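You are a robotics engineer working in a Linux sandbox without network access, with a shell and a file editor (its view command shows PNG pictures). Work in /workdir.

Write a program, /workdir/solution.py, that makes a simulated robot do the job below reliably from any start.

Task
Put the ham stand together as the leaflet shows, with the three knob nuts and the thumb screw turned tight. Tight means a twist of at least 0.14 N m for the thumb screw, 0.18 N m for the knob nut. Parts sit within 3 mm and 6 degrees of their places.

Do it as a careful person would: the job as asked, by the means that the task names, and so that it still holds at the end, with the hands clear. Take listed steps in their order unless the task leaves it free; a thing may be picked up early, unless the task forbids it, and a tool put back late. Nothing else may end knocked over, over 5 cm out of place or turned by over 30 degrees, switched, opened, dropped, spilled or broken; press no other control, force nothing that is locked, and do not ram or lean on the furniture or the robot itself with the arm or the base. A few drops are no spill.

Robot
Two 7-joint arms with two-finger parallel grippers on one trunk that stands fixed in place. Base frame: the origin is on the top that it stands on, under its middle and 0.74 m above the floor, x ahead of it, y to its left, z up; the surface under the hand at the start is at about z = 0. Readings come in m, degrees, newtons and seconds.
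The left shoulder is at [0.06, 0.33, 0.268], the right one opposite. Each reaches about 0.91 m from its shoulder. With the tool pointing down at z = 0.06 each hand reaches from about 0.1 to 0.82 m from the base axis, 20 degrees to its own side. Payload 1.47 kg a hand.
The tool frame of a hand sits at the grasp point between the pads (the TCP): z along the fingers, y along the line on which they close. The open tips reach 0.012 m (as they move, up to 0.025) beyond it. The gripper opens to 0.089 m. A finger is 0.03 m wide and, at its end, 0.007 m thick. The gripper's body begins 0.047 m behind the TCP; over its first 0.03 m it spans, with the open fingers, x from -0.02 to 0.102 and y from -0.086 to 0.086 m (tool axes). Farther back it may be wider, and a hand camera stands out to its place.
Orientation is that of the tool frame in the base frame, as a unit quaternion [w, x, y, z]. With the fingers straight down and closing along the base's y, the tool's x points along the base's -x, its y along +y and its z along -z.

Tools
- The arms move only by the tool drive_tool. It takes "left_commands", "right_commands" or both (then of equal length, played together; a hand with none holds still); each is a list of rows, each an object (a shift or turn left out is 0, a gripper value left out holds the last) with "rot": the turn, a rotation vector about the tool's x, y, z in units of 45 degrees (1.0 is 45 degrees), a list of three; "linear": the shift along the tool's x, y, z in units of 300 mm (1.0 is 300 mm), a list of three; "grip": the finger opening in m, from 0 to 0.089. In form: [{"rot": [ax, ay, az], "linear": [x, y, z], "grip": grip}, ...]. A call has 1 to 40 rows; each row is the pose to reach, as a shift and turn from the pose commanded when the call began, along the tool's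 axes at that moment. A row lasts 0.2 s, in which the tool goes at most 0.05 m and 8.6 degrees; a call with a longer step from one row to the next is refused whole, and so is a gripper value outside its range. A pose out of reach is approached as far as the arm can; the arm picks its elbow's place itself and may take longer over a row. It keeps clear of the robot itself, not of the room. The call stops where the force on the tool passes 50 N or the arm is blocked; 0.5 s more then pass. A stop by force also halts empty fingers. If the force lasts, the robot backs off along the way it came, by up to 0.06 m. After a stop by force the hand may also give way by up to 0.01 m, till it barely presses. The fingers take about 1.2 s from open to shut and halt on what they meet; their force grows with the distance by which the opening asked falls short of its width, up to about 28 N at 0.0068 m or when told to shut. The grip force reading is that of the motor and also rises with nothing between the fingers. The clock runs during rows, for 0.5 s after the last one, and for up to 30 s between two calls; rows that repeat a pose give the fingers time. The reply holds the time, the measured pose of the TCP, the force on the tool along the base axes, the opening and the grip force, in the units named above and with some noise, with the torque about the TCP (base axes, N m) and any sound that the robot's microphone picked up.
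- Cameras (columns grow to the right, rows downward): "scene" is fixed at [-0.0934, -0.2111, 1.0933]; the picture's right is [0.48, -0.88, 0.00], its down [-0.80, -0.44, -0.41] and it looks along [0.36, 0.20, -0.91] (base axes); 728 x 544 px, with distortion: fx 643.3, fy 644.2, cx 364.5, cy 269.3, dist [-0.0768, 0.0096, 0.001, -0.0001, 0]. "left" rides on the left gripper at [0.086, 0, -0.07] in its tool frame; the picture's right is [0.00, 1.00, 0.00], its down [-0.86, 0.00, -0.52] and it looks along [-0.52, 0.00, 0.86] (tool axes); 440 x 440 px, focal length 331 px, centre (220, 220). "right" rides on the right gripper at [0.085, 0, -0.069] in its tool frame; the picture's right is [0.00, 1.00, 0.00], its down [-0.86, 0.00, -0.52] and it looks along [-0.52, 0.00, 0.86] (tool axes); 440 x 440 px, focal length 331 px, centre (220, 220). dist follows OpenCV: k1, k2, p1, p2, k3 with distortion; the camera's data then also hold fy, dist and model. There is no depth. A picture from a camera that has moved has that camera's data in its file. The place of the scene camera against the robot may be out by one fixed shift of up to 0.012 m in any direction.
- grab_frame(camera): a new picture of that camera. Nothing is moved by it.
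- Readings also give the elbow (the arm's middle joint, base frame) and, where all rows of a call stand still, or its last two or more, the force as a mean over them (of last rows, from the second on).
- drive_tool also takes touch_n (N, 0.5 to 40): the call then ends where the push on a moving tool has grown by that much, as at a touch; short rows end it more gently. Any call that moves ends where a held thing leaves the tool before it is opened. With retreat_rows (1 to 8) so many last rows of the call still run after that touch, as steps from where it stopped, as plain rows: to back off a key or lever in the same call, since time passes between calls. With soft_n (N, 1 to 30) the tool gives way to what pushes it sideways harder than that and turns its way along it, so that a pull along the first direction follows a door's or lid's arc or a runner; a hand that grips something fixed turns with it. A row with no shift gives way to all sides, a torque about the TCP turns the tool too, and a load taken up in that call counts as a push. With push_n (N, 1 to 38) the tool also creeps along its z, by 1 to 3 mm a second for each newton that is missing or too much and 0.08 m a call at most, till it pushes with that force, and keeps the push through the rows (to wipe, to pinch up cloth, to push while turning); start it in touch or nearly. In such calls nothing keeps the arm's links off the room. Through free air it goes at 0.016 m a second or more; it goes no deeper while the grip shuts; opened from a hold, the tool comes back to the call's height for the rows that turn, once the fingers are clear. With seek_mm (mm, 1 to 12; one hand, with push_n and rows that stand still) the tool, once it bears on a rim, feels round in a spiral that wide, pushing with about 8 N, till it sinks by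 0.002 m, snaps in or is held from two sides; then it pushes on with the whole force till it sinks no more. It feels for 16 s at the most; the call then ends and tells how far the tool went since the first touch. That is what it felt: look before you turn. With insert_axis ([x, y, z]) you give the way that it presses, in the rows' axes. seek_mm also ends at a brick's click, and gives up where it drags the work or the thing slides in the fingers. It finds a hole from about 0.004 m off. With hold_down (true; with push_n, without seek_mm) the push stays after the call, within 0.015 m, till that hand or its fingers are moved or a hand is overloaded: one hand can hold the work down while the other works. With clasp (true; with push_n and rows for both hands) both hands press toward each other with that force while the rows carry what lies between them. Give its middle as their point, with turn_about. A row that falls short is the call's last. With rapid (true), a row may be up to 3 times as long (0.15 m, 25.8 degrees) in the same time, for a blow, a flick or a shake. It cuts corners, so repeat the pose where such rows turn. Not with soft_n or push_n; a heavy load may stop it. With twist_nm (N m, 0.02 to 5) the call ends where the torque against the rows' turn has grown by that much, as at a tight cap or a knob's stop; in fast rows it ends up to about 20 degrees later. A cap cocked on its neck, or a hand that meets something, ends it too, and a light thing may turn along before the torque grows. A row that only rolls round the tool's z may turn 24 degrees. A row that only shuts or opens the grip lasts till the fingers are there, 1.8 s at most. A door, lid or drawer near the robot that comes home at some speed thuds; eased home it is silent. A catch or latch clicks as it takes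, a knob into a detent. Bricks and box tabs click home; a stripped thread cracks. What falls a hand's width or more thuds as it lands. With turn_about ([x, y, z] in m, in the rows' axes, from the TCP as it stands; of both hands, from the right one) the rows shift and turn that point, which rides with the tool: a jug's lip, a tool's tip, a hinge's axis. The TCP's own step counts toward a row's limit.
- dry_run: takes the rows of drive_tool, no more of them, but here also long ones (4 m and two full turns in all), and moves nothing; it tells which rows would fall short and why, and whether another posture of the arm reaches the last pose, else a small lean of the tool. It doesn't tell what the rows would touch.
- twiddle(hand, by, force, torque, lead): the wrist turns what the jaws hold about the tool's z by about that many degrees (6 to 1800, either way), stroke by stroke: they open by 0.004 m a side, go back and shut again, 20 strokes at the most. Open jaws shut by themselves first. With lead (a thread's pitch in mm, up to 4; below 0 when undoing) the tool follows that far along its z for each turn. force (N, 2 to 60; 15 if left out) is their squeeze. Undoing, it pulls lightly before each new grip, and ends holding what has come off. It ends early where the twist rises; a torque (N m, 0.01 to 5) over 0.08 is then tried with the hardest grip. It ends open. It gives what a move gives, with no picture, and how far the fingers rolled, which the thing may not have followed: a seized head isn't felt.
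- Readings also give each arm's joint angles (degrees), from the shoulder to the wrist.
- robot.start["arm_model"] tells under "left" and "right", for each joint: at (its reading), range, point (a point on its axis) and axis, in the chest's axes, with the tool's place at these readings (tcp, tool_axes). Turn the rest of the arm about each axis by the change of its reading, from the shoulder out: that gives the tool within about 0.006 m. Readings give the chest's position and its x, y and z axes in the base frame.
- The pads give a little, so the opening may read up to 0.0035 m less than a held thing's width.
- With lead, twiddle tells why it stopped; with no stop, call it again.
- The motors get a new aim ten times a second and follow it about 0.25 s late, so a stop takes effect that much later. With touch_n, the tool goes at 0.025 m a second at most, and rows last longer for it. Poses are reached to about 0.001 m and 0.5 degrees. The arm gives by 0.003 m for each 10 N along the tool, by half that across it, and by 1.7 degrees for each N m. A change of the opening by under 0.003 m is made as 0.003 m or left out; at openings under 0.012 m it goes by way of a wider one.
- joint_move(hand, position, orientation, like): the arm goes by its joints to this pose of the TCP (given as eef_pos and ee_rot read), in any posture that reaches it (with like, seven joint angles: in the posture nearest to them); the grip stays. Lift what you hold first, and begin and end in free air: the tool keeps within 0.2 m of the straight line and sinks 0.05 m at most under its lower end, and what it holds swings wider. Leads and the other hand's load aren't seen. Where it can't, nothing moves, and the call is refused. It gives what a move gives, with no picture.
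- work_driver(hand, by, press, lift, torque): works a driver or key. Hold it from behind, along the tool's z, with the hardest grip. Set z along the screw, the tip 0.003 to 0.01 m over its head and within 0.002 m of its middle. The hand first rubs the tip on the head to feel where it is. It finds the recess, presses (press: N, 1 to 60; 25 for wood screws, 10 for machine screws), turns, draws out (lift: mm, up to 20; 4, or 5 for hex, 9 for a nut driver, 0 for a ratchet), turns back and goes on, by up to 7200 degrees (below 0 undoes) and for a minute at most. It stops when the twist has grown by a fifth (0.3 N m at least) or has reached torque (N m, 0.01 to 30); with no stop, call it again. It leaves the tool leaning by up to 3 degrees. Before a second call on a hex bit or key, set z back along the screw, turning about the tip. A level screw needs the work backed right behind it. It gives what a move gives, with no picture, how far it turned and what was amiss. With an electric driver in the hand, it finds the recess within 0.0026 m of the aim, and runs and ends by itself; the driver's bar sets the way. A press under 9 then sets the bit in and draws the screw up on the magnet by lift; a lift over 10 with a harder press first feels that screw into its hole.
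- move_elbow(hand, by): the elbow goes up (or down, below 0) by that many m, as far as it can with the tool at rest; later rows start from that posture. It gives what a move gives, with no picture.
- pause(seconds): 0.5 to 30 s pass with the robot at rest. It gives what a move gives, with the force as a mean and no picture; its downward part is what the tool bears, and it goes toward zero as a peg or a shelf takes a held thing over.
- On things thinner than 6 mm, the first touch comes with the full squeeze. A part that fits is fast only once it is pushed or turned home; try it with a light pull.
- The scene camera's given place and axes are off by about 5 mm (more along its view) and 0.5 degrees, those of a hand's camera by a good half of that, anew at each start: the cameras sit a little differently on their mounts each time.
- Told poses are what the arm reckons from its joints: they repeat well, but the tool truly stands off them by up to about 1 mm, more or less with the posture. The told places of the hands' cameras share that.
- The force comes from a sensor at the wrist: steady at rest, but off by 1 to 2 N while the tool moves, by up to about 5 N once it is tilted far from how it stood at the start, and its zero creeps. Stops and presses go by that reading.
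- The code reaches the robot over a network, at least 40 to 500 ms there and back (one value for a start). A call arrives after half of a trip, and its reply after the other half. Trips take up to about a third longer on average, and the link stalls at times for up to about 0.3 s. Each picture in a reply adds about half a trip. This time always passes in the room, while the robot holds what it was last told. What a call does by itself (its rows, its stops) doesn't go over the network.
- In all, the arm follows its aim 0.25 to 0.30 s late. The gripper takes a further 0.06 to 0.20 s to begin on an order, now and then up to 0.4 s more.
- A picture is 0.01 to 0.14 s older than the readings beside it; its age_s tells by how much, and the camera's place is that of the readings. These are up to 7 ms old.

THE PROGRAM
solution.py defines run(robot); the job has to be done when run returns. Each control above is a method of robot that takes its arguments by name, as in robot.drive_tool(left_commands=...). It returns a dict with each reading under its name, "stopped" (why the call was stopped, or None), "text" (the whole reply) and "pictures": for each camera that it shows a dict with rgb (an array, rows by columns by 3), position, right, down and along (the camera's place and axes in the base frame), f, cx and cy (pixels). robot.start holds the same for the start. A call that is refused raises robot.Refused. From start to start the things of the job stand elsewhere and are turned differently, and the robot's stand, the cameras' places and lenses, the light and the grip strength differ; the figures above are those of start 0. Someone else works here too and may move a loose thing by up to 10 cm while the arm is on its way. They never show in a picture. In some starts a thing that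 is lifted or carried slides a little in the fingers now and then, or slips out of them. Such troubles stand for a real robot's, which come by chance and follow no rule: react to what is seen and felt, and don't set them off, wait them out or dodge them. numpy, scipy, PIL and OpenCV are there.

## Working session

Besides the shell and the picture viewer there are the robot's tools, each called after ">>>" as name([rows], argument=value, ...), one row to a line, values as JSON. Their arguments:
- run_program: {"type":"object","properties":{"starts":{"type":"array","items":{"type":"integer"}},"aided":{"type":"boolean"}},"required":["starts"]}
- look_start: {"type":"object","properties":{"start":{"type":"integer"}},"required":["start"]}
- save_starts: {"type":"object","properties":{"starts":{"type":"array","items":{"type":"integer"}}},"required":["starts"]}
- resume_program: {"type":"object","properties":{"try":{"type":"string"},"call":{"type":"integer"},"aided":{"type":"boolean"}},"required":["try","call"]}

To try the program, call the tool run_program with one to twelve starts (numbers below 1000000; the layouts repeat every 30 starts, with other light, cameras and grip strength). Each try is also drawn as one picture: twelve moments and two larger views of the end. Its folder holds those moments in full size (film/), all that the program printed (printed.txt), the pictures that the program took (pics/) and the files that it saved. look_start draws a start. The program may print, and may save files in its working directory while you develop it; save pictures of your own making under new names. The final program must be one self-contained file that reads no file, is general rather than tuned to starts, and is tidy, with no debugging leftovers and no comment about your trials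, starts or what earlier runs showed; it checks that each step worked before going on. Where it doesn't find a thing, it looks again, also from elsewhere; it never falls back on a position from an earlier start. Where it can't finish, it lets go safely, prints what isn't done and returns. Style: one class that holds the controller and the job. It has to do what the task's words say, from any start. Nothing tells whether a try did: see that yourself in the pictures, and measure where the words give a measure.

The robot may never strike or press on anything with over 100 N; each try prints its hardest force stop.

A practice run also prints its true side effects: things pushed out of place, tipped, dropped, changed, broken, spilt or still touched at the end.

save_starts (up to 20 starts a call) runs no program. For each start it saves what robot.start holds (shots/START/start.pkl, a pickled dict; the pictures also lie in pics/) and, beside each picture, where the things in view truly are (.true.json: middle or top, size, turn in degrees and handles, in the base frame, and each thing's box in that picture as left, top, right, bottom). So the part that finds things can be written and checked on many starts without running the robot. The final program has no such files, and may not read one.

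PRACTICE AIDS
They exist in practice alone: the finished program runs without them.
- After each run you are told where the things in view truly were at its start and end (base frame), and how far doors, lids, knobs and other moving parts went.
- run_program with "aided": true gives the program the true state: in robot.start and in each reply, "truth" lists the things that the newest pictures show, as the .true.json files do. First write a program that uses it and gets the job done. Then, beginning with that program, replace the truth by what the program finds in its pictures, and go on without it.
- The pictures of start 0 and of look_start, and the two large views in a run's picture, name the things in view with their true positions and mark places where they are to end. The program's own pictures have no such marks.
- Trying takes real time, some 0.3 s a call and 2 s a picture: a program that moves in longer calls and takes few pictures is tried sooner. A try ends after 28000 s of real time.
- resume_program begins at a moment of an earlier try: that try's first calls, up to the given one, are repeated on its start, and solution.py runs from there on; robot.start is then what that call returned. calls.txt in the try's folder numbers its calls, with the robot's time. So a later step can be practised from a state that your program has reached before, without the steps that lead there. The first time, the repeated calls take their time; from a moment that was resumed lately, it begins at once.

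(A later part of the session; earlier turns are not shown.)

```bash
cd /workdir; cat src/a_geometry.py src/b_shapes.py
```

```text
"""Puts the ham stand together as its leaflet shows.

The hand cameras find each part by its outline and its edges. A part is picked with a grip that
also fits at its place (by way of the table if there is none), set in by touch and checked by eye.
Poses are 4 x 4 matrices in the base frame, in metres; shapes are written in millimetres.
"""
import contextlib
import functools
import itertools
import math
from types import SimpleNamespace as Record

import cv2
import numpy as np
from scipy import fft
from scipy.spatial import ConvexHull
from scipy.spatial.transform import Rotation

MM = 0.001
HANDS = ("left", "right")
EYE = np.eye(4)


# ------------------------------------------------------------------------------------------ poses

def shift(x=0.0, y=0.0, z=0.0):
    pose = np.eye(4)
    pose[:3, 3] = x, y, z
    return pose


def turn(x=0.0, y=0.0, z=0.0):
    """The pose of a rotation vector in degrees."""
    pose = np.eye(4)
    pose[:3, :3] = cv2.Rodrigues(np.radians([x, y, z]))[0]
    return pose


def frame(axes, origin):
    """The pose with these three axes, made exactly square."""
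    left, _, right = np.linalg.svd(np.transpose(axes))
    pose = shift(*origin)
    pose[:3, :3] = left @ right
    return pose


def inverse(pose):
    return np.linalg.inv(pose)


def moved(pose, points):
    return points @ pose[:3, :3].T + pose[:3, 3]


def rotation_vector(pose):
    """A pose's rotation vector in degrees."""
    return Rotation.from_matrix(pose[:3, :3]).as_rotvec(degrees=True)


def apart(one, other):
    """The distance and the angle between two poses."""
    step = inverse(one) @ other
    return np.linalg.norm(step[:3, 3]), np.linalg.norm(rotation_vector(step))


def heading(pose):
    return math.degrees(math.atan2(pose[1, 0], pose[0, 0]))


def swung(pose, point, degrees):
    """The pose turned about the upright line through a point."""
    return shift(*point) @ turn(z=degrees) @ shift(*-point) @ pose


def between(one, other, count):
    """Poses that lead in a straight line to the other pose, without the first."""
    step = inverse(one) @ other
    spin = rotation_vector(step)
    return [one @ shift(*step[:3, 3] * k / count) @ turn(*spin * k / count) for k in range(1, count + 1)]


def unit(vectors):
    return vectors / np.maximum(np.linalg.norm(vectors, axis=-1, keepdims=True), 1e-12)


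# ----------------------------------------------------------------------------------------- shapes

def oblong(width, length, x=0.0, y=0.0):
    return np.array([[-1, -1], [1, -1], [1, 1], [-1, 1]]) * (width / 2, length / 2) + (x, y)


def circle(diameter, x=0.0, y=0.0, sides=12, lobe=0.0):
    angle = np.arange(sides) * 2 * np.pi / sides
    radius = diameter / 2 - lobe * np.cos(6 * angle)
    return np.c_[x + radius * np.cos(angle), y + radius * np.sin(angle)]


def level(outline, z):
    return np.c_[outline, np.full(len(outline), z)] * MM


def lofted(layers, place=EYE, seen=True, plain=True):
    """A convex solid through level outlines, each with its height.

    seen tells whether its edges show as modelled, plain whether it has the thing's main colour.
    """
    rings = np.array([moved(place, level(outline, z)) for outline, z in layers])
    ahead, up = np.roll(rings, -1, 1), np.broadcast_to(place[:3, 2], rings[:1].shape)
    sides = unit(np.cross((ahead - rings)[:-1], np.diff(rings, axis=0)))
    around = np.concatenate([-up, sides, up])
    edges = [*zip(*(one.reshape(-1, 3) for one in (rings, ahead, around[:-1], around[1:]))),
             *zip(*(one.reshape(-1, 3) for one in (rings[:-1], rings[1:], np.roll(sides, 1, 1), sides)))]
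    outlines = [*np.stack([rings[:-1], ahead[:-1], ahead[1:], rings[1:]], 2).reshape(-1, 4, 3), rings[0], rings[-1]]
    normals = [*sides.reshape(-1, 3), -up[0, 0], up[0, 0]]
    return Record(corners=np.vstack(rings), edges=edges if seen else [],
                  planes=np.array([[*normal, -normal @ outline[0]] for outline, normal in zip(outlines, normals)]),
                  faces=[(outline, normal, plain) for outline, normal in zip(outlines, normals)])


def prism(outline, low, high, top=None, place=EYE, seen=True, plain=True):
    return lofted([(outline, low), (outline if top is None else top, high)], place, seen, plain)


def mark(outline, z, facing=1):
    """The edges of a figure on a level face, such as the mouth of a hole."""
    points, normal = level(outline, z), np.array([0.0, 0.0, facing])
    return [(points[k - 1], points[k], normal, normal) for k in range(len(points))]


def holes(places, low, high):
    rims = [circle(diameter, x, y) for diameter, x, y in places]
    return [edge for rim in rims for edge in mark(rim, high) + mark(rim, low, -1)]


def depth_outside(planes, points):
    """How far each point lies outside each convex solid (below 0: inside)."""
    flat = planes.reshape(-1, 4)
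    return (points @ flat[:, :3].T + flat[:, 3]).reshape(len(points), *planes.shape[:2]).max(2)


def shape(colour, solids, marks=(), rests=((0, 0, -1),), turns=1, spacing=5.0):
    """A thing made of convex solids.

    rests are the directions that can point down when it lies loose; turns is how often it looks
    alike in one turn about its z. Its edges are kept as samples: point, direction, the normals of
    the two faces, the length stood for, and whether the edge shows only as a contour.
    """
    most = max(len(solid.planes) for solid in solids)
    planes = np.array([np.resize(solid.planes, (most, 4)) for solid in solids])
    samples = []
    for start, end, one, other in [edge for solid in solids for edge in solid.edges] + list(marks):
        length = np.linalg.norm(end - start)
        count = max(1, round(length / (spacing * MM)))
        for along in (np.arange(count) + 0.5) / count:
            samples.append(np.r_[start + along * (end - start), unit(end - start), one, other,
                                 length / count, one is not other and one @ other > 0.8])
    samples = np.array(samples)
    for own, other in ((samples[:, 6:9], samples[:, 9:12]), (samples[:, 9:12], samples[:, 6:9])):
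        inward = unit((own * other).sum(1, keepdims=True) * own - other)
        probes = samples[:, :3] + 0.2 * MM * own + 0.4 * MM * inward
        samples[depth_outside(planes, probes).min(1) < 0, 12] = 0
    samples = samples[samples[:, 12] > 0]
    corners = np.vstack([solid.corners for solid in solids])
    middle = (corners.min(0) + corners.max(0)) / 2
    hull = ConvexHull(corners).equations
    lying = []
    for down in rests:
        face = hull[np.argmax(hull[:, :3] @ unit(np.array(down, float)))]
        across = unit(np.eye(3)[np.argmin(np.abs(face[:2]) + (0, 1e-3))])
        across = unit(across - face[:3] * (across @ face[:3]))
        pose = inverse(frame([across, np.cross(-face[:3], across), -face[:3]], middle))
        lying.append(shift(z=-moved(pose, corners)[:, 2].min()) @ pose)
    rings, normals, plain = zip(*[face for solid in solids for face in solid.faces])
    return Record(colour=colour, solids=[solid.corners for solid in solids], planes=planes, edges=samples,
                  corners=corners, middle=middle, radius=np.linalg.norm(corners - middle, axis=1).max(),
                  rings=np.vstack(rings), ends=np.cumsum([0] + [len(ring) for ring in rings]),
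                  centres=np.array([ring.mean(0) for ring in rings]), normals=np.array(normals),
                  plain=np.array(plain), rests=lying, turns=turns)


def pin(diameter, length, plain=True):
    """A round pin whose lower end is tapered."""
    return [prism(circle(diameter - 2.5), 0, 2, circle(diameter), seen=False, plain=plain),
            prism(circle(diameter), 2, length, plain=plain)]


ACROSS = frame([(0, 1, 0), (0, 0, 1), (1, 0, 0)], (0, 0, 0))  # outlines in y and z, drawn out along x


def hoop_shape():
    outer, inner = circle(78.2, 0, 69.5, 24), circle(70.0, 0, 69.5, 24)
    ring = [prism(np.array([outer[k - 1], outer[k], inner[k], inner[k - 1]]), -11, 11, place=ACROSS)
            for k in range(24)]
    return shape("black", ring + [prism(oblong(22, 26), 104.5, 114), prism(oblong(22, 26), 26, 34.5),
                                  prism(oblong(14, 14), 0, 26)],
                 mark(circle(8.2), 114), [(1, 0, 0)], turns=2)


def cradle_shape():
    wing = np.array([[14.6, 26], [49.6, 58], [46.9, 61], [13.1, 30]])
    base = np.array([[-14.6, 26], [14.6, 26], [13.1, 30], [-13.1, 30]])
    sheet = [prism(part, -22, 22, place=ACROSS) for part in (wing, base, wing[::-1] * (-1, 1))]
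    return shape("mirror", sheet + [prism(circle(24), 19, 26)] + pin(12, 19),
                 rests=[(0, 0, -1), (0, 1, -0.8), (1, 0, 0), (0, 0, 1)], turns=2)


def dish_shape():
    outer, inner = oblong(55.6, 109.6), oblong(51, 105)
    walls = [prism(np.array([outer[k - 1], outer[k], inner[k], inner[k - 1]]), 2, 24) for k in range(4)]
    return shape("mirror", walls + [prism(outer, 0, 2)], rests=[(0, 0, -1), (0, 0, 1), (0, 1, 0)], turns=2, spacing=7)


def knob(low, high, across, lobe=1.14, inset=2.64, bevel=1.6):
    """A six-lobed head with a bevelled top; only its round core hides what lies behind it."""
    side = circle(across, sides=36, lobe=lobe)
    head = lofted([(side, low), (side, high - bevel), (side * (1 - inset / across), high)])
    head.planes = prism(circle(across - inset - 2 * lobe), low, high).planes
    return head


STUDS = ((-135, -60), (-135, 60), (40, 0))
LEAN = shift(y=-0.095) @ turn(x=-30)
SHAPES = {
    "board": shape("wood", [prism(oblong(380, 170), 0, 26)]
                   + [prism(circle(8, x, y, 6), 26, top, seen=False)
                      for (x, y), top in zip(STUDS + ((80, 0),), (43, 43, 58, 39))],
                   mark(oblong(58.3, 112.3, -45), 26), spacing=8),
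    "leaflet": shape("grey", [prism(oblong(420, 4), 0, 303, place=LEAN),
                               prism(oblong(420, 190), 0, 1, seen=False)], spacing=15),
    "rack": shape("orange", [prism(oblong(170, 60), 0, 32)], turns=2, spacing=8),
    "tray": shape("orange", [prism(oblong(200, 60), 0, 24)], mark(circle(14, 35), 24) + mark(circle(10, -70), 24),
                  spacing=8),
    "column": shape("black", [prism(oblong(50, 156), 0, 5), prism(oblong(30, 30), 5, 85)],
                    holes([(8.8, 0, -60), (8.8, 0, 60)], 0, 5) + mark(oblong(23, 23), 85) + mark(oblong(30.2, 30.2), 5),
                    [(0, 0, -1), (1, 0, 0.13), (0, 1, 0.8)], turns=2),
    "block": shape("brown", [prism(oblong(150, 50), 0, 20)], holes([(9, -50, 0), (9, -10, 0), (13, 45, 0)], 0, 20),
                   [(0, 0, -1), (0, 1, 0)]),
    "cradle": cradle_shape(),
    "arm": shape("mirror", [prism(oblong(22, 22), 0, 125)], mark(oblong(15, 15), 125) + mark(oblong(15, 15), 0, -1),
                 [(0, 0, -1), (1, 0, 0)], turns=4, spacing=4),
    "hoop": hoop_shape(),
    "dish": dish_shape(),
    "nut": shape("black", [knob(7.4, 19, 29.7), prism(circle(17), 0, 7.4, plain=False)], holes([(8.8, 0, 0)], 0, 19),
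                 [(0, 0, -1), (0, 0, 1), (0, 1, 0)], turns=6),
    "screw": shape("red", [knob(26, 38, 31.5), prism(circle(16), 19, 26, plain=False)] + pin(8, 19, plain=False),
                   rests=[(0, 0, -1), (0, 1, -0.5), (0, 1, 0), (0, 0, 1)], turns=6),
    "pole": shape("black", [prism(circle(96), 0, 85), prism(oblong(175, 60, -23), 85, 120),
                            prism(circle(40, -15), 120, 900, circle(40, -230))], spacing=50),
    "mount": shape("grey", [prism(circle(132), 0, 15), prism(circle(100), 15, 150), prism(circle(125), 150, 330),
                            prism(oblong(50, 60, -65), 15, 60)], spacing=50),
    "limb": shape("grey", [prism(circle(290) * (0.45, 1), 195, 345), prism(circle(160), 300, 620, circle(170, 130)),
                           prism(oblong(500, 160, 370), 470, 680)], spacing=50),
}


def thing_at(kind, pose, sunk=0.0):
    """A thing of the room. sunk is how deep it stands in a socket."""
    return Record(kind=kind, shape=SHAPES[kind], pose=pose, sunk=sunk, lost=False)


def finger_reach(width):
    """How far the fingertips stand beyond the TCP at this opening."""
    return math.sqrt(0.055 ** 2 - (width / 2 - 0.009) ** 2) - 0.0299


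def knuckle(width):
    """Where the outer knuckle's elbow is, as the tool's y and z."""
    return np.interp(width, (0, 0.031, 0.089), (0.045, 0.056, 0.077)), np.interp(width, (0, 0.031, 0.089), (-0.04, -0.046, -0.069))


@functools.lru_cache(maxsize=64)
def finger_shape(width):
    """Both fingers in the tool frame, with the edges that the hand's own camera sees against the room."""
    inner, tip = width / 2 / MM, finger_reach(width) / MM
    outline = np.array([[(-14, -0.2, -33), (-14, -0.2, -6)], [(-10, -0.2, -1.75), (9, -0.2, -1.75)],
                        [(14.3, 2.8, -0.7), (14.3, 5.6, -0.7)], [(15, 7.7, -16), (15, 7.7, -4)]]) + (0, inner, tip)
    seen = unit(np.array([1.0, 0.0, -1.0]))
    solids = []
    for side in (EYE, turn(z=180)):
        solids += [prism(oblong(28, 7.6, 0, inner + 3.7), tip - 39, tip - 1.6, place=side, seen=False),
                   prism(oblong(30, 16, 0, inner + 9), tip - 48, tip - 5, oblong(18, 10, 0, inner + 6), side, seen=False),
                   prism(oblong(30, 5.5, 0, inner + 4.9), tip - 39, tip - 0.7, place=side, seen=False),
                   prism(oblong(34, 50, 0, knuckle(width)[0] / MM - 15), tip - 72, tip - 41, oblong(32, 17, 0, inner + 10.5),
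                         side, seen=False)]
    return shape("black", solids, [(*line * (MM, side * MM, MM), seen, seen) for line in outline for side in (1, -1)], spacing=1.5)
```

```bash
cd /workdir; cat src/c_vision.py
```

```text
# ----------------------------------------------------------------------------------------- seeing

# Log red / green, log blue / green and a range of log brightness, all against the table's green.
PALETTE = (("green", 0.0, 0.0, -0.9, 0.5), ("black", 0.19, 0.24, -4.0, -0.45), ("black", 0.08, 0.08, -4.0, -1.15),
           ("grey", 0.21, 0.21, -0.25, 2.0), ("wood", 0.43, -0.09, 0.05, 1.0), ("orange", 0.51, -0.1, -1.5, -0.15),
           ("brown", 0.51, 0.03, -1.5, -0.35), ("red", 0.85, 0.2, -1.5, 0.5))
ALIKE = {"mirror": {"grey": 1.0}, "grey": {"grey": 1.0, "wood": 0.6, "orange": 0.6, "brown": 0.6, "black": 0.6},
         "wood": {"wood": 1.0, "orange": 0.6}, "orange": {"orange": 1.0, "wood": 0.7, "brown": 0.7},
         "brown": {"brown": 1.0, "orange": 0.8}, "black": {"black": 1.0}, "red": {"red": 1.0}}
FAINT = 0.016  # the step in felt brightness that counts as half an edge
CELL = 0.004  # of the map of the table
CORNER = np.array([-0.2, -1.0])
CELLS = (275, 500)


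def spread(x, y, z, about_x, about_y, about_z):
    """How unsure a pose is, from millimetres and degrees."""
    return np.r_[np.array([x, y, z]) * MM, np.radians([about_x, about_y, about_z])]


def log_light(rgb):
    return np.log(cv2.GaussianBlur(rgb.astype(np.float32), (0, 0), 0.8) + 5)


def table_light(views):
    """The log colour of the table, which is the greenest fifth of these views."""
    light = np.vstack([log_light(view.rgb).reshape(-1, 3)[::7] for view in views])
    green = light @ (-1, 2, -1)
    return np.median(light[green > np.percentile(green, 80)], 0)


def colour_shares(view):
    """For each colour of the palette, how likely each pixel has it."""
    light = log_light(view.rgb) - view.camera.table
    red, blue, bright = np.minimum(light[..., 0] - light[..., 1], 0.85), light[..., 2] - light[..., 1], light.mean(2)
    misfits = np.array([((red - a) ** 2 + (blue - b) ** 2) / 0.06 ** 2 + (bright - np.clip(bright, low, high)) ** 2 / 0.1 ** 2
                        for _, a, b, low, high in PALETTE])
    odds = np.exp((misfits.min(0) - misfits) / 2)
    shares = {}
    for (colour, *_), share in zip(PALETTE, odds / odds.sum(0)):
        shares[colour] = shares.get(colour, 0) + share
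    return shares


def eye_pose(view):
    return view.told @ view.camera.error


def projected(view, points):
    """The pixels of these points, and their depths."""
    seen = moved(inverse(eye_pose(view)), points)
    return seen[..., :2] / np.maximum(seen[..., 2:], 0.01) * view.focal + view.centre, seen[..., 2]


def flattened(view, picture, corner, cell, size, height):
    """A picture of this view laid onto the level plane at a height; columns run along x, rows along y."""
    plane = inverse(eye_pose(view)) @ [[cell, 0, corner[0]], [0, cell, corner[1]], [0, 0, height], [0, 0, 1]]
    lens = np.array([[view.focal, 0, view.centre[0]], [0, view.focal, view.centre[1]], [0, 0, 1]])
    flat = cv2.warpPerspective(picture, lens @ plane[:3], size, flags=cv2.INTER_LINEAR | cv2.WARP_INVERSE_MAP)
    flat[plane[2, 0] * np.arange(size[0]) + plane[2, 1] * np.arange(size[1])[:, None] + plane[2, 2] < 0.01] = 0
    return flat


def silhouette(view, things, margin):
    """The pixels that these things cover."""
    mask = np.zeros(view.rgb.shape[:2], np.uint8)
    for thing in things:
        for corners in thing.shape.solids:
            pixels, depth = projected(view, moved(thing.pose, corners))
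            if depth.min() > 0:
                cv2.fillConvexPoly(mask, cv2.convexHull(np.round(pixels).astype(np.int32)), 1)
    return cv2.dilate(mask, np.ones((2 * margin + 1,) * 2)) > 0


def table_map(views):
    """Which cells of the map show the bare table in these views."""
    green = sum(flattened(view, colour_shares(view)["green"], CORNER, CELL, CELLS, 0.0) > 0.7 for view in views)
    return cv2.morphologyEx((green > 0).astype(np.uint8), cv2.MORPH_OPEN, np.ones((7, 7)))


def table_outline(bare):
    """The convex outline of the table, from the large patches of its map."""
    _, labels, stats, _ = cv2.connectedComponentsWithStats(bare)
    large = 1 + np.flatnonzero(stats[1:, cv2.CC_STAT_AREA] > 0.1 * stats[1:, cv2.CC_STAT_AREA].max())
    return cv2.convexHull(cv2.findNonZero(np.isin(labels, large).astype(np.uint8)))[:, 0] * CELL + CORNER


def evidence(view, colour, known, outline):
    """For each pixel: what it says for a thing of this colour, what it says just beside one, and whether it counts."""
    eye = eye_pose(view)
    rows, columns = np.indices(view.rgb.shape[:2])
    rays = np.dstack([columns - view.centre[0], rows - view.centre[1], np.full(rows.shape, view.focal)]) @ eye[:3, :3].T
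    ground = (eye[:2, 3] + rays[..., :2] * eye[2, 3] / np.maximum(-rays[..., 2:], 1e-3) - CORNER) / CELL
    table = cv2.fillConvexPoly(np.zeros(CELLS[::-1], np.uint8), np.round((outline - CORNER) / CELL).astype(np.int32), 1)
    counts = cv2.remap(table, ground.astype(np.float32), None, cv2.INTER_NEAREST) > 0
    bearers = [thing for thing in known if thing.kind in ("board", "rack", "tray")]
    counts &= ~silhouette(view, [thing for thing in known if thing.kind not in ("board", "rack", "tray")] + view.riders, 2)
    own = sum(share * view.colours[name] for name, share in ALIKE[colour].items())
    bare = view.colours["green"]
    for thing in bearers:
        wooden = silhouette(view, [thing], 2) * sum(view.colours[name] for name in ("wood", "orange", "brown"))
        if colour == "brown" and thing.kind == "board":
            wooden = wooden * (1 - view.colours["brown"])
        own, bare = own * (1 - wooden), np.maximum(bare, wooden)
    near = cv2.dilate(own, np.ones((3, 3)))
    return (np.dstack([1.3 * near - 0.7 * bare * (1 - near) - 0.3, -own, np.ones(own.shape)]) * counts[..., None]).astype(np.float32)


def likely_spots(model, views, clues, count):
    """The spots of the table where the views agree best on the colour of this thing."""
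    maps = sum(flattened(view, clue, CORNER, CELL, CELLS, min(model.middle[2], 0.02)) for view, clue in zip(views, clues))
    own = cv2.GaussianBlur(-maps[..., 1] / np.maximum(maps[..., 2], 1), (0, 0), 0.3 * model.radius / CELL)
    rows, columns = np.nonzero((own == cv2.dilate(own, np.ones((7, 7)))) & (own > 0.015))
    best = np.argsort(-own[rows, columns])[:count]
    return np.c_[columns[best], rows[best]] * CELL + CORNER


def painted(model, pose, eye, corner, cell, size, height):
    """The thing as the eye sees it against a level plane: 2 where its colour shows, 1 where another may."""
    points = moved(pose, model.rings) - eye
    flat = eye[:2] + points[:, :2] * (eye[2] - height) / np.maximum(-points[:, 2:], 0.01)
    pixels = np.round((flat - corner) / cell * 8).astype(np.int32)
    sights, normals = moved(pose, model.centres) - eye, model.normals @ pose[:3, :3].T
    facing = (unit(sights) * normals).sum(1)
    plain = model.plain
    if model.colour == "mirror":
        plain = unit(sights)[:, 2] - 2 * facing * normals[:, 2] > -0.3
    picture = np.zeros((size, size), np.uint8)
    for face in np.argsort(-np.linalg.norm(sights, axis=1)):
        if facing[face] < 0:
            cv2.fillPoly(picture, [pixels[model.ends[face]:model.ends[face + 1]]], 1 + int(plain[face]), shift=3)
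    return picture


def matched(model, poses, span, views, clues):
    """The one of these poses, shifted by up to span, whose picture agrees best with the views.

    area is how much of it the views show, share how far they bear that out (1 at best).
    """
    centre = moved(poses[0], model.middle)
    cell = max(1.3 * MM, model.radius / 22)
    half, play = round(1.35 * model.radius / cell) + 4, round(span / cell)
    corner, size = centre[:2] - half * cell, fft.next_fast_len(2 * (half + play) + 1, True)
    flats = np.array([flattened(view, clue, corner - play * cell, cell, (size, size), centre[2])
                      for view, clue in zip(views, clues)]).transpose(0, 3, 1, 2)
    used = np.argsort(-flats[:, 2].sum((1, 2)))[:3]
    eyes, spectra = [eye_pose(views[k])[:3, 3] for k in used], fft.rfft2(flats[used, :2])
    best, most = Record(pose=poses[0], area=0.0, share=0.0), 0.0
    for pose in poses:
        pictures = [painted(model, pose, eye, corner, cell, 2 * half + 1, centre[2]) for eye in eyes]
        patterns = np.array([[picture == 2, (cv2.dilate(picture, np.ones((7, 7))) > 0) & (picture == 0)]
                             for picture in pictures], np.float32)
        gains = fft.irfft2((spectra * fft.rfft2(patterns, (size, size)).conj()).sum((0, 1)), (size, size))
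        _, gain, _, (column, row) = cv2.minMaxLoc(gains[:2 * play + 1, :2 * play + 1])
        if gain > most:
            shown = flats[used, 2, row:row + 2 * half + 1, column:column + 2 * half + 1] * patterns[:, 0]
            area, most = max(shown.sum(), 0.6 * patterns[0, 0].sum(), 1), gain
            best = Record(pose=shift((column - play) * cell, (row - play) * cell) @ pose, area=area, share=gain / area)
    return best


def resting_matches(model, spot, floor, views, clues):
    """For each way that the thing can rest, the best match near a spot."""
    found = []
    for way, rest in enumerate(model.rests):
        yaws = np.arange(0, 360 / (model.turns if way == 0 else 1), 15)
        match = matched(model, [shift(*spot, floor) @ turn(z=yaw) @ rest for yaw in yaws],
                        0.012 + 0.6 * model.radius, views, clues)
        if match.share > 0.1:
            middle = moved(match.pose, model.middle)
            found.append(matched(model, [swung(match.pose, middle, yaw) for yaw in range(-9, 10, 3)],
                                 0.004 + 0.15 * model.radius, views, clues))
            found[-1].usual = way == 0
    return found


def hidden(points, eye, things):
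    """Which points have one of the things between them and the eye."""
    covered = np.zeros(len(points), bool)
    sights = unit(points - eye)
    for thing in things:
        offset = moved(thing.pose, thing.shape.middle) - eye
        near = np.flatnonzero(np.linalg.norm(np.cross(sights, offset), axis=1) < thing.shape.radius)
        planes = thing.shape.planes
        local = inverse(thing.pose)
        start = moved(local, points[near]) @ planes[..., :3].transpose(0, 2, 1) + planes[:, None, :, 3] + 0.3 * MM
        end = (planes[..., :3] @ moved(local, eye) + planes[..., 3] + 0.3 * MM)[:, None]
        crossing = start / np.where(start == end, 1e-12, start - end)
        enter = np.where(start > 0, np.where(end > 0, 2, crossing), 0).max(2)
        leave = np.where(end > 0, crossing, 1).min(2)
        covered[near] |= (enter < leave).any(0)
    return covered


def edge_samples(view, thing, others, reach):
    """The thing's edges that this view should show, each with the edges that lie across it in the picture."""
    eye = eye_pose(view)
    edges = thing.shape.edges
    sights = moved(inverse(thing.pose), eye[:3, 3]) - edges[:, :3]
    one, other = (sights * edges[:, 6:9]).sum(1) > 0, (sights * edges[:, 9:12]).sum(1) > 0
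    points = moved(thing.pose, edges[:, :3])
    pixels, depth = projected(view, points)
    shown = np.where(edges[:, 13] > 0, one ^ other, one | other) & (depth > 0.02)
    shown &= ((pixels > 3) & (pixels < np.array(view.rgb.shape[1::-1]) - 4)).all(1)
    shown[shown] = ~hidden(points[shown], eye[:3, 3], [thing] + [other for other in others if other is not thing])
    if not shown.any():
        return None
    edges, points, pixels, depth, contour = edges[shown], points[shown], pixels[shown], depth[shown], (one ^ other)[shown]
    slopes = (view.focal * eye[:3, :2].T - (pixels - view.centre)[..., None] * eye[:3, 2]) / depth[:, None, None]
    along = (slopes @ (edges[:, 3:6] @ thing.pose[:3, :3].T)[..., None])[..., 0]
    across = unit(along)[:, ::-1] * (-1, 1)
    offsets = np.arange(-reach - 1, reach + 1.1, 0.5)
    line = pixels[:, None] + offsets[:, None] * across[:, None]
    light = sum(cv2.remap(view.light, (line + step * unit(along)[:, None]).astype(np.float32), None, cv2.INTER_CUBIC,
                          borderMode=cv2.BORDER_REPLICATE) for step in (-1.5, 0, 1.5)).clip(0) / 3
    change, felt = (np.linalg.norm(profile[:, 2:] - profile[:, :-2], axis=2) for profile in (light, light ** 0.23))
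    before, peak, after = change[:, :-2], change[:, 1:-1], change[:, 2:]
    strength = np.where((peak > before) & (peak >= after), 1 - FAINT ** 2 / (felt[:, 1:-1] ** 2 + FAINT ** 2), 0)
    places = offsets[2:-2] + 0.25 * np.clip((after - before) / np.maximum(2 * peak - before - after, 1e-9), -2, 2)
    best = np.argsort(-strength, axis=1)[:, :3 + reach // 3]
    return Record(points=points, slopes=(across[:, None] @ slopes)[:, 0], contour=contour,
                  lengths=np.linalg.norm(along, axis=1) * edges[:, 12],
                  places=np.take_along_axis(places, best, 1), strengths=np.take_along_axis(strength, best, 1))


def joined(samples):
    return Record(**{name: np.concatenate([vars(sample)[name] for sample in samples]) for name in vars(samples[0])})


def levers(samples, pivot):
    """How far each sample moves across its edge, in pixels, for a small shift and turn of this frame."""
    return np.hstack([samples.slopes @ pivot[:3, :3], np.cross(samples.points - pivot[:3, 3], samples.slopes) @ pivot[:3, :3]])


def stepped(step):
    return shift(*step[:3]) @ turn(*np.degrees(step[3:]))


def best_step(samples, lever, unsure, step, starts, widths):
    """The step, out from these starts, that lays the samples best on the picture's edges without straying far."""
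    weights = samples.lengths * np.where(samples.contour, 0.25, 0.15)
    every = np.arange(len(weights))
    limit = math.ceil(np.abs(samples.places).max() + 2 * widths[0])
    offsets = np.arange(-limit, limit + 0.1, 0.25)
    for width in widths:
        pulls = samples.strengths[:, None] * np.exp(-0.5 * ((offsets[:, None] - samples.places[:, None]) / width) ** 2)
        aims, pulls = np.take_along_axis(samples.places, pulls.argmax(2), 1), pulls.max(2) * weights[:, None]
        for repeat in range(4):
            cells = np.clip(np.round(((starts - step) @ lever.T + limit) * 4).astype(int), 0, len(offsets) - 1)
            merit = pulls[every, cells].sum(1) - 0.5 * ((starts / unsure) ** 2).sum(1)
            kept = np.argsort(-merit)[:40]
            starts, cells = starts[kept], cells[kept]
            if repeat < 3:
                pulled = lever.T * (pulls[every, cells] / width ** 2)[:, None]
                starts = np.linalg.solve(pulled @ lever + np.diag(unsure ** -2),
                                         pulled @ (aims[every, cells] + lever @ step)[..., None])[..., 0]
    return starts[0]


def fitted(thing, views, others, unsure, pivot=None):
    """The thing's pose by its edges. unsure is along and about the pivot's axes: upright ones at its foot if none.

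    support is the share of its edges that the pictures show there, length how many pixels of them are in view.
    """
    if pivot is None:
        pivot = shift(*moved(thing.pose, thing.shape.middle)[:2], moved(thing.pose, thing.shape.corners)[:, 2].min())
    trial = Record(**{**vars(thing), "support": 0.0, "length": 0.0})
    nearest = min(np.linalg.norm(moved(thing.pose, thing.shape.middle) - view.told[:3, 3]) for view in views)
    stray = (unsure[:3].max() + 0.5 * unsure[3:].max() * thing.shape.radius) * views[0].focal / nearest
    step, chance = np.zeros(6), np.random.default_rng(0)
    for reach, count in ((int(np.clip(2.5 * stray, 4, 45)), 1500), (6, 1), (3, 1), (3, 0)):
        samples = [edge_samples(view, trial, [other for other in [*others, *view.riders] if other is not thing], reach)
                   for view in views]
        if not any(samples):
            return trial
        samples = joined([sample for sample in samples if sample])
        if count:
            starts = step + chance.normal(size=(count, 6)) * unsure * np.linspace(0, 1.4, count)[:, None]
            step = best_step(samples, levers(samples, pivot @ shift(*step[:3])), unsure, step, starts,
                             np.geomspace(max(reach / 6, 1.0), 0.8, 2 + reach // 15))
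            trial.pose = pivot @ stepped(step) @ inverse(pivot) @ thing.pose
    weights = samples.lengths * np.where(samples.contour, 1.0, 0.6)
    trial.length = weights.sum()
    trial.support = weights @ (samples.strengths * np.exp(-0.5 * samples.places ** 2)).max(1) / trial.length
    return trial


def calibrate(views, things):
    """Finds how a camera really sits on its hand, from its fingers and from things that several of its views show."""
    camera, fingers = views[0].camera, views[0].riders[0]
    seen = fitted(fingers, views[:1], [], spread(3, 3, 3, 0.01, 0.01, 0.01), fingers.pose).pose
    camera.error = inverse(views[0].told) @ fingers.pose @ inverse(seen) @ eye_pose(views[0])
    things = [Record(shape=thing.shape, pose=thing.pose) for thing in things]
    unsure = np.concatenate([spread(3, 3, 3, 0.25, 0.25, 0.25)] + [spread(5, 5, 0.5, 0.1, 0.1, 2)] * len(things))
    done = np.zeros(len(unsure))
    for reach in (9, 5, 3):
        parts, rows = [], []
        for view in views:
            shown = [*things, view.riders[0]]
            for k, thing in enumerate(shown):
                samples = edge_samples(view, thing, shown, reach)
                if samples:
                    lever = np.zeros((len(samples.points), len(shown) + 1, 6))
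                    lever[:, 0], lever[:, 1 + k] = -levers(samples, eye_pose(view)), levers(samples, thing.pose)
                    parts.append(samples)
                    rows.append(lever[:, :-1].reshape(len(lever), -1))
        total = best_step(joined(parts), np.vstack(rows), unsure, done, done[None], (reach / 2.5, reach / 4))
        steps, done = (total - done).reshape(-1, 6), total
        camera.error = camera.error @ stepped(steps[0])
        for thing, step in zip(things, steps[1:]):
            thing.pose = thing.pose @ stepped(step)


def picture_pose(picture):
    return frame([picture["right"], picture["down"], picture["along"]], picture["position"])


def new_view(picture, camera, position, width):
    """A hand camera's picture, taken with the TCP at this position. Its riders are what goes along with the hand."""
    tool = picture_pose(picture) @ inverse(camera.mount)
    tool[:3, 3] = position
    light = cv2.GaussianBlur((picture["rgb"].astype(np.float32) / 255) ** 2.2, (0, 0), 0.6)
    return Record(rgb=picture["rgb"], light=light, colours=None, camera=camera, told=tool @ camera.mount,
                  focal=picture["f"], centre=np.array([picture["cx"], picture["cy"]]) - 0.5,
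                  tool=tool, riders=[Record(shape=finger_shape(round(width, 4)), pose=tool)])


def floor_at(spot, known):
    """The height of what would bear a loose thing at this spot."""
    for thing in known:
        if thing.kind == "board" and depth_outside(thing.shape.planes, moved(inverse(thing.pose), np.array([[*spot, 0.01]]))).min() < 0:
            return 0.026
    return 0.0


def settled(thing, known, tolerance):
    """The nearest pose in which the thing rests on what is under it, if that is within a tolerance; else its own."""
    middle = moved(thing.pose, thing.shape.middle)
    spins = [turn(z=360 * k / thing.shape.turns) for k in range(thing.shape.turns)]
    rest = max((rest @ spin for rest in thing.shape.rests for spin in spins), key=lambda one: one[2, :3] @ thing.pose[2, :3])
    level = turn(z=heading(thing.pose @ inverse(rest))) @ rest
    pose = shift(*(middle - moved(level, thing.shape.middle))[:2], floor_at(middle[:2], known)) @ level
    return pose if np.abs(moved(pose - thing.pose, thing.shape.corners)).max() < tolerance else thing.pose


def searched(kind, views, known, outline):
    """The best match for a thing of this kind among what the known things leave unexplained, or None."""
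    model = SHAPES[kind]
    for view in views:
        view.colours = view.colours or colour_shares(view)
    clues = [evidence(view, model.colour, known, outline) for view in views]
    spots = [resting_matches(model, spot, floor_at(spot, known), views, clues) for spot in likely_spots(model, views, clues, 4)]
    spots = sorted(filter(None, spots), key=lambda matches: -max(match.share for match in matches))
    found = []
    for matches in spots[:2]:
        fits = []
        for match, flip in itertools.product(matches, (0, 180) if kind in ("board", "block", "tray") else (0,)):
            guess = thing_at(kind, swung(match.pose, moved(match.pose, model.middle), flip))
            loose = 2 + 30 * model.radius
            fit = fitted(guess, views, known, spread(loose, loose, 1.5, 0.5, 0.5, 4))
            fit.pose = settled(fit, known, 1.0)
            fits.append(Record(**vars(fit), area=match.area, share=match.share, usual=match.usual))
        area, length = max(1, *[fit.area for fit in fits]), max(1, *[fit.length for fit in fits])
        found.append(max(fits, key=lambda fit: fit.share * fit.area / area + 2 * (fit.support - 0.5) * fit.length / length
                         + 0.2 * fit.usual))
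    return max((fit for fit in found if fit.share + fit.support > 1.1), key=lambda fit: fit.share + fit.support, default=None)
```

```bash
cd /workdir; cat src/d_arms.py
```

```text
# --------------------------------------------------------------------------------- arms and grips

WIDEST = 0.089
DOWN = turn(y=180)


def arm_from(model, chest):
    axes, points = unit(np.array(model["axis"])), np.array(model["point"]) + chest
    twists = np.zeros((7, 4, 4))
    twists[:, :3, :3], twists[:, :3, 3] = np.cross(np.eye(3), axes[:, None]), np.cross(points, axes)
    return Record(at=np.array(model["at"]), limits=np.array(model["range"]), axes=axes, points=points, twists=twists,
                  home=frame(model["tool_axes"], np.array(model["tcp"]) + chest), shoulder=points[0],
                  span=np.linalg.norm(points[3] - points[1]) + np.linalg.norm(points[5] - points[3]))


def forward(arm, joints):
    """For rows of joint angles: the tool's poses, and a point on each joint's axis with its direction."""
    angles = np.radians(joints - arm.at).T[..., None, None]
    steps = EYE + np.sin(angles) * arm.twists[:, None] + (1 - np.cos(angles)) * (arm.twists @ arm.twists)[:, None]
    chain = np.stack(list(itertools.accumulate(steps, np.matmul)), 1)
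    return (chain[:, -1] @ arm.home, (chain[..., :3, :3] @ arm.points[..., None])[..., 0] + chain[..., :3, 3],
            (chain[..., :3, :3] @ arm.axes[..., None])[..., 0])


def postures(arm, poses):
    """Elbow-up joint angles for these tool poses, and how much strain each means (infinite: out of reach)."""
    wrists = poses[:, :3, 3] - 0.25 * poses[:, :3, 2] - arm.shoulder
    joints = np.tile([0.0, -20, 0, 100, 0, 80, 0], (len(poses), 1))
    joints[:, 0] = np.degrees(np.arctan2(wrists[:, 1], wrists[:, 0])) * arm.axes[0, 2]
    roll = inverse(forward(arm, joints)[0]) @ poses
    sense = arm.axes[6] @ arm.home[:3, 2]
    joints[:, 6] = sense * np.degrees(np.arctan2(roll[:, 1, 0] - roll[:, 0, 1], roll[:, 0, 0] + roll[:, 1, 1]))
    free = [0, 1, 3, 4, 5, 6]
    for _ in range(14):
        tools, points, axes = forward(arm, joints)
        error = np.hstack([poses[:, :3, 3] - tools[:, :3, 3], 0.15 * np.cross(tools[:, :3, :3], poses[:, :3, :3], axis=1).sum(2)])
        slopes = np.dstack([np.cross(axes, tools[:, None, :3, 3] - points), 0.3 * axes])[:, free]
        step = np.linalg.solve(slopes @ slopes.transpose(0, 2, 1) + 1e-4 * np.eye(6), slopes @ error[..., None])[..., 0]
        joints[:, free] += np.degrees(step * np.minimum(1, 0.4 / (np.abs(step).max(1, keepdims=True) + 1e-9)))
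    joints[:, 6] = (joints[:, 6] + 180) % 360 - 180
    slack = np.minimum(joints - arm.limits[:, 0], arm.limits[:, 1] - joints) - (15, 5, 0, 2, 15, 8, 15)
    stretch = arm.span - 0.006 - np.linalg.norm(points[:, 5] - arm.shoulder, axis=1)
    strain = np.exp(-np.abs(slack.min(1)) / 10) + np.exp(-np.abs(stretch) / 0.02) + (joints[:, 4] / 90) ** 2
    fine = (np.linalg.norm(error, axis=1) < 5e-4) & (slack.min(1) > 0) & (stretch > 0) & (joints[:, 5] > 10)
    return joints, np.where(fine, strain, np.inf)


@functools.lru_cache(maxsize=64)
def hand_balls(width, opening):
    """Balls (middle and radius, in the tool frame) that cover a hand which works between these two openings."""
    inner, tip = opening / 2 / MM, finger_reach(width) / MM
    elbow_y, elbow_z = np.array(knuckle(opening)) / MM
    side = [(x, inner + 3.8, tip - z, 3.8) for x in (-11.5, -4, 4, 11.5) for z in (3.8, 11)]
    side += [(x, inner + 7, tip - z, 7) for x in (-9, 0, 9) for z in (18, 28, 38)]
    side += [(x, y, z, 11) for x in (-6, 6) for y, z in ((inner + 14, tip - 48), (inner + 21, tip - 60), (elbow_y, elbow_z))]
    side += [(0, (elbow_y + 35) / 2, (elbow_z - 90) / 2, 17), (0, 27, -71, 25), (0, 22, -100, 31), (0, 10, -132, 40)]
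    middle = [(0, 0, -71, 25), (0, 0, -165, 50), (0, 0, -205, 50), (0, 0, -250, 52), (-42, 0, -91, 21), (-42, 0, -110, 21),
              (92, 0, -81, 21), (71, 0, -98, 11), (54, 0, -113, 11)]
    return np.vstack([side, np.array(side) * (1, -1, 1, 1), middle]) * MM


def box_distance(thing, points):
    """How far these points are from the box round a thing."""
    local = moved(inverse(thing.pose), points)
    return np.linalg.norm(local - np.clip(local, thing.shape.corners.min(0), thing.shape.corners.max(0)), axis=-1)


def clearance(arm, joints, balls, things):
    """For each posture, the least room between the arm, with these balls on its tool, and the things or the table."""
    tools, points, _ = forward(arm, joints)
    forearm = points[:, None, 3] + np.linspace(0, 1, 7)[:, None] * (points[:, 5] - points[:, 3])[:, None]
    centres = np.concatenate([balls[:, :3] @ tools[:, :3, :3].transpose(0, 2, 1) + tools[:, None, :3, 3], forearm], 1)
    radii = np.broadcast_to(np.r_[balls[:, 3], 0.07, 0.075, 0.075, 0.07, 0.06, 0.055, 0.055], centres.shape[:2])
    room = np.minimum(centres[..., 2] - radii + 0.004, 0.04)
    for thing in things:
        boxed = box_distance(thing, centres) - radii
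        near = boxed < room
        closer = depth_outside(thing.shape.planes, moved(inverse(thing.pose), centres[near])).min(1) - radii[near]
        room[near] = np.minimum(room[near], np.maximum(boxed[near], closer))
    return room.min(1)


def effort(arm, poses, balls, things, margin):
    """For each tool pose, what speaks against it: the arm's strain and a lack of room (infinite: it can't be)."""
    joints, costs = postures(arm, poses)
    reached = np.isfinite(costs)
    if reached.any():
        room = clearance(arm, joints[reached], balls, things)
        costs[reached] += np.where(room > margin, 2 * np.exp(-room.clip(margin) / 0.006), np.inf)
    return costs


def hold(point, across, width, depth, dislike=0.0):
    """The grips that close across a point of a part, from every side; the fingertips go past it by depth."""
    point, width, across = np.array(point) * MM, width * MM, unit(np.array(across, float))
    down = unit(across * across[2] - (0, 0, 1))
    middle = frame([np.cross(across, down), across, down], point)
    return [Record(pose=middle @ turn(y=pitch) @ turn(z=roll) @ shift(z=depth * MM - finger_reach(width)), point=point,
                   width=width, dislike=dislike) for pitch in range(0, 360, 15) for roll in (0, 180)]


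def knob_holds(height, width):
    return [grip for across in circle(2, sides=24)[:12] for depth, dislike in ((5, 0.0), (0, 0.5))
            for grip in hold((0, 0, height), (*across, 0), width, depth, dislike)]


X, Y = (1, 0, 0), (0, 1, 0)
GRIPS = {
    "board": hold((60, 0, 35), X, 48, 5),
    "column": hold((0, 0, 70), X, 30, 13) + hold((0, 0, 70), Y, 30, 13) + hold((0, 0, 70), Y, 30, 4, 0.5),
    "block": [grip for x in (-25, 0, 35) for depth in (6, 0) for grip in hold((x, 0, 11), Y, 50, depth, 0.5 * (depth == 0) + abs(x + 25) / 200)],
    "cradle": hold((0, 0, 28), X, 44, 6) + hold((0, 0, 28), X, 44, 0, 0.5)
    + [grip for x in (-13, 13) for side in (-1, 1) for grip in hold((x, side * 44.5, 56.2), (0, -side * 0.675, 0.738), 4, 9, 1.5)],
    "arm": [grip for across in (X, Y) for depth in (14, 3) for grip in hold((0, 0, 111), across, 22, depth, 0.5 * (depth < 14))],
    "hoop": hold((0, 0, 108), X, 22, 10) + hold((0, 0, 69.5), Y, 78, 4, 1.0),
    "dish": hold((0, 0, 18), X, 55.6, 6) + [grip for side in (-1, 1) for grip in hold((side * 26.7, 0, 18), X, 2.3, 6, 0.3)
                                            + hold((0, side * 53.7, 18), Y, 2.3, 6, 0.6)],
    "nut": knob_holds(12, 31),
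    "screw": knob_holds(31, 32),
}


def opening_for(width):
    return min(width + 0.016, WIDEST)


@functools.lru_cache(maxsize=None)
def grips_of(kind):
    """The grips of a kind that the open hand can slide onto."""
    def free(grip):
        balls = np.vstack([hand_balls(grip.width, opening_for(grip.width)) - (0, 0, back, 0) for back in (0, 0.015, 0.03, 0.05)])
        return (depth_outside(SHAPES[kind].planes, moved(grip.pose, balls[:, :3])).min(1) > balls[:, 3] + MM).all()
    return [grip for grip in GRIPS[kind] if free(grip)]


def squared_up(grip, tool):
    """The grip that results when the fingers close on a part from this tool pose, given in the part's frame."""
    across = grip.pose[:3, 1]
    pose = shift(*grip.point) @ turn(*np.degrees(np.cross(tool[:3, 1], across))) @ shift(*-grip.point) @ tool
    return Record(**{**vars(grip), "pose": shift(*across * (across @ (grip.point - pose[:3, 3]))) @ pose})


def longest_run(costs, most):
    """The start and length of the longest stretch of finite costs round a circle, and the cheapest of those."""
    twice = np.r_[costs, costs]
    for length in range(most, 0, -1):
        sums = [twice[start:start + length].mean() for start in range(len(costs))]
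        if np.isfinite(min(sums)):
            return int(np.argmin(sums)), length
    return 0, 0


def lean(poses):
    """How far these tool poses are from pointing straight down, in degrees."""
    return np.degrees(np.arccos(np.clip(-poses[..., 2, 2], -1, 1)))


def line(start, end, stride=0.045, swing=8.0):
    """Rows that lead straight from one pose to another."""
    distance, angle = apart(start, end)
    return between(start, end, max(1, math.ceil(distance / stride), math.ceil(angle / swing)))


def sweep(arm, start, end):
    """Rows that lead from one posture to another by the joints."""
    fine = forward(arm, np.linspace(start, end, 21))[0]
    longest = max(max(distance / 0.044, angle / 7.8) for distance, angle in map(apart, fine, fine[1:]))
    return list(forward(arm, np.linspace(start, end, math.ceil(20 * longest + 1e-6) + 1)[1:])[0])


def raised(arm, pose, height, balls, things):
    """The pose lifted to a height, as straight as the arm's reach and the room allow; None if it can't get there."""
    rise, inward = height - pose[2, 3], unit(np.r_[arm.shoulder[:2] - pose[:2, 3], 0])
    if rise < MM:
        return pose
    best, most = None, -np.inf
    for pull, side in ((0, 0), (0.3, 0), (0.6, 0), (1, 0), (-0.5, 0), (0.3, 0.4), (0.3, -0.4)):
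        slant = inward * pull + np.cross(inward, (0, 0, side)) + (0, 0, 1)
        way = np.array([shift(*slant * up) @ pose for up in np.linspace(0, rise, 7)])
        joints, strain = postures(arm, way)
        if np.isfinite(strain[-1]):
            room = clearance(arm, joints, balls, things)
            if room.min() > min(room[0], 0.01) - MM:
                return way[-1]
            if room.min() > most:
                best, most = way[-1], room.min()
    return best


def route(arm, start, goal, balls, things, margin):
    """The rows of the best way between two poses: up, over by the joints, and down. There are none if it lacks room."""
    best, least = [], np.inf
    for height in sorted({0.0, start[2, 3], goal[2, 3], *np.arange(0.12, 0.56, 0.04)}):
        first, last = (raised(arm, pose, height, balls, things) for pose in (start, goal))
        if first is None or last is None:
            continue
        poses = [start, *line(start, first), *sweep(arm, *postures(arm, np.array([first, last]))[0]), *line(last, goal)]
        rows = [row for before, row in zip(poses, poses[1:]) if not np.allclose(row, before, atol=1e-4)] or [goal]
        if len(rows) > least:
            break
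        fine = np.array([start, *[pose for pair in zip([start, *rows], rows) for pose in between(*pair, 2)]])
        room = clearance(arm, postures(arm, fine)[0], balls, things)
        gone = np.r_[0, np.cumsum(np.linalg.norm(np.diff(fine[:, :3, 3], axis=0), axis=1))]
        wanted = np.minimum(0.025, np.minimum(room[0] + 0.15 * gone, room[-1] + 0.15 * (gone[-1] - gone)) - 0.002)
        cost = len(rows) + 3000 * max(0.0, (wanted - room).max())
        if cost < least and (room > np.minimum(wanted - 0.002, margin)).all():
            best, least = rows, cost
    return best
```

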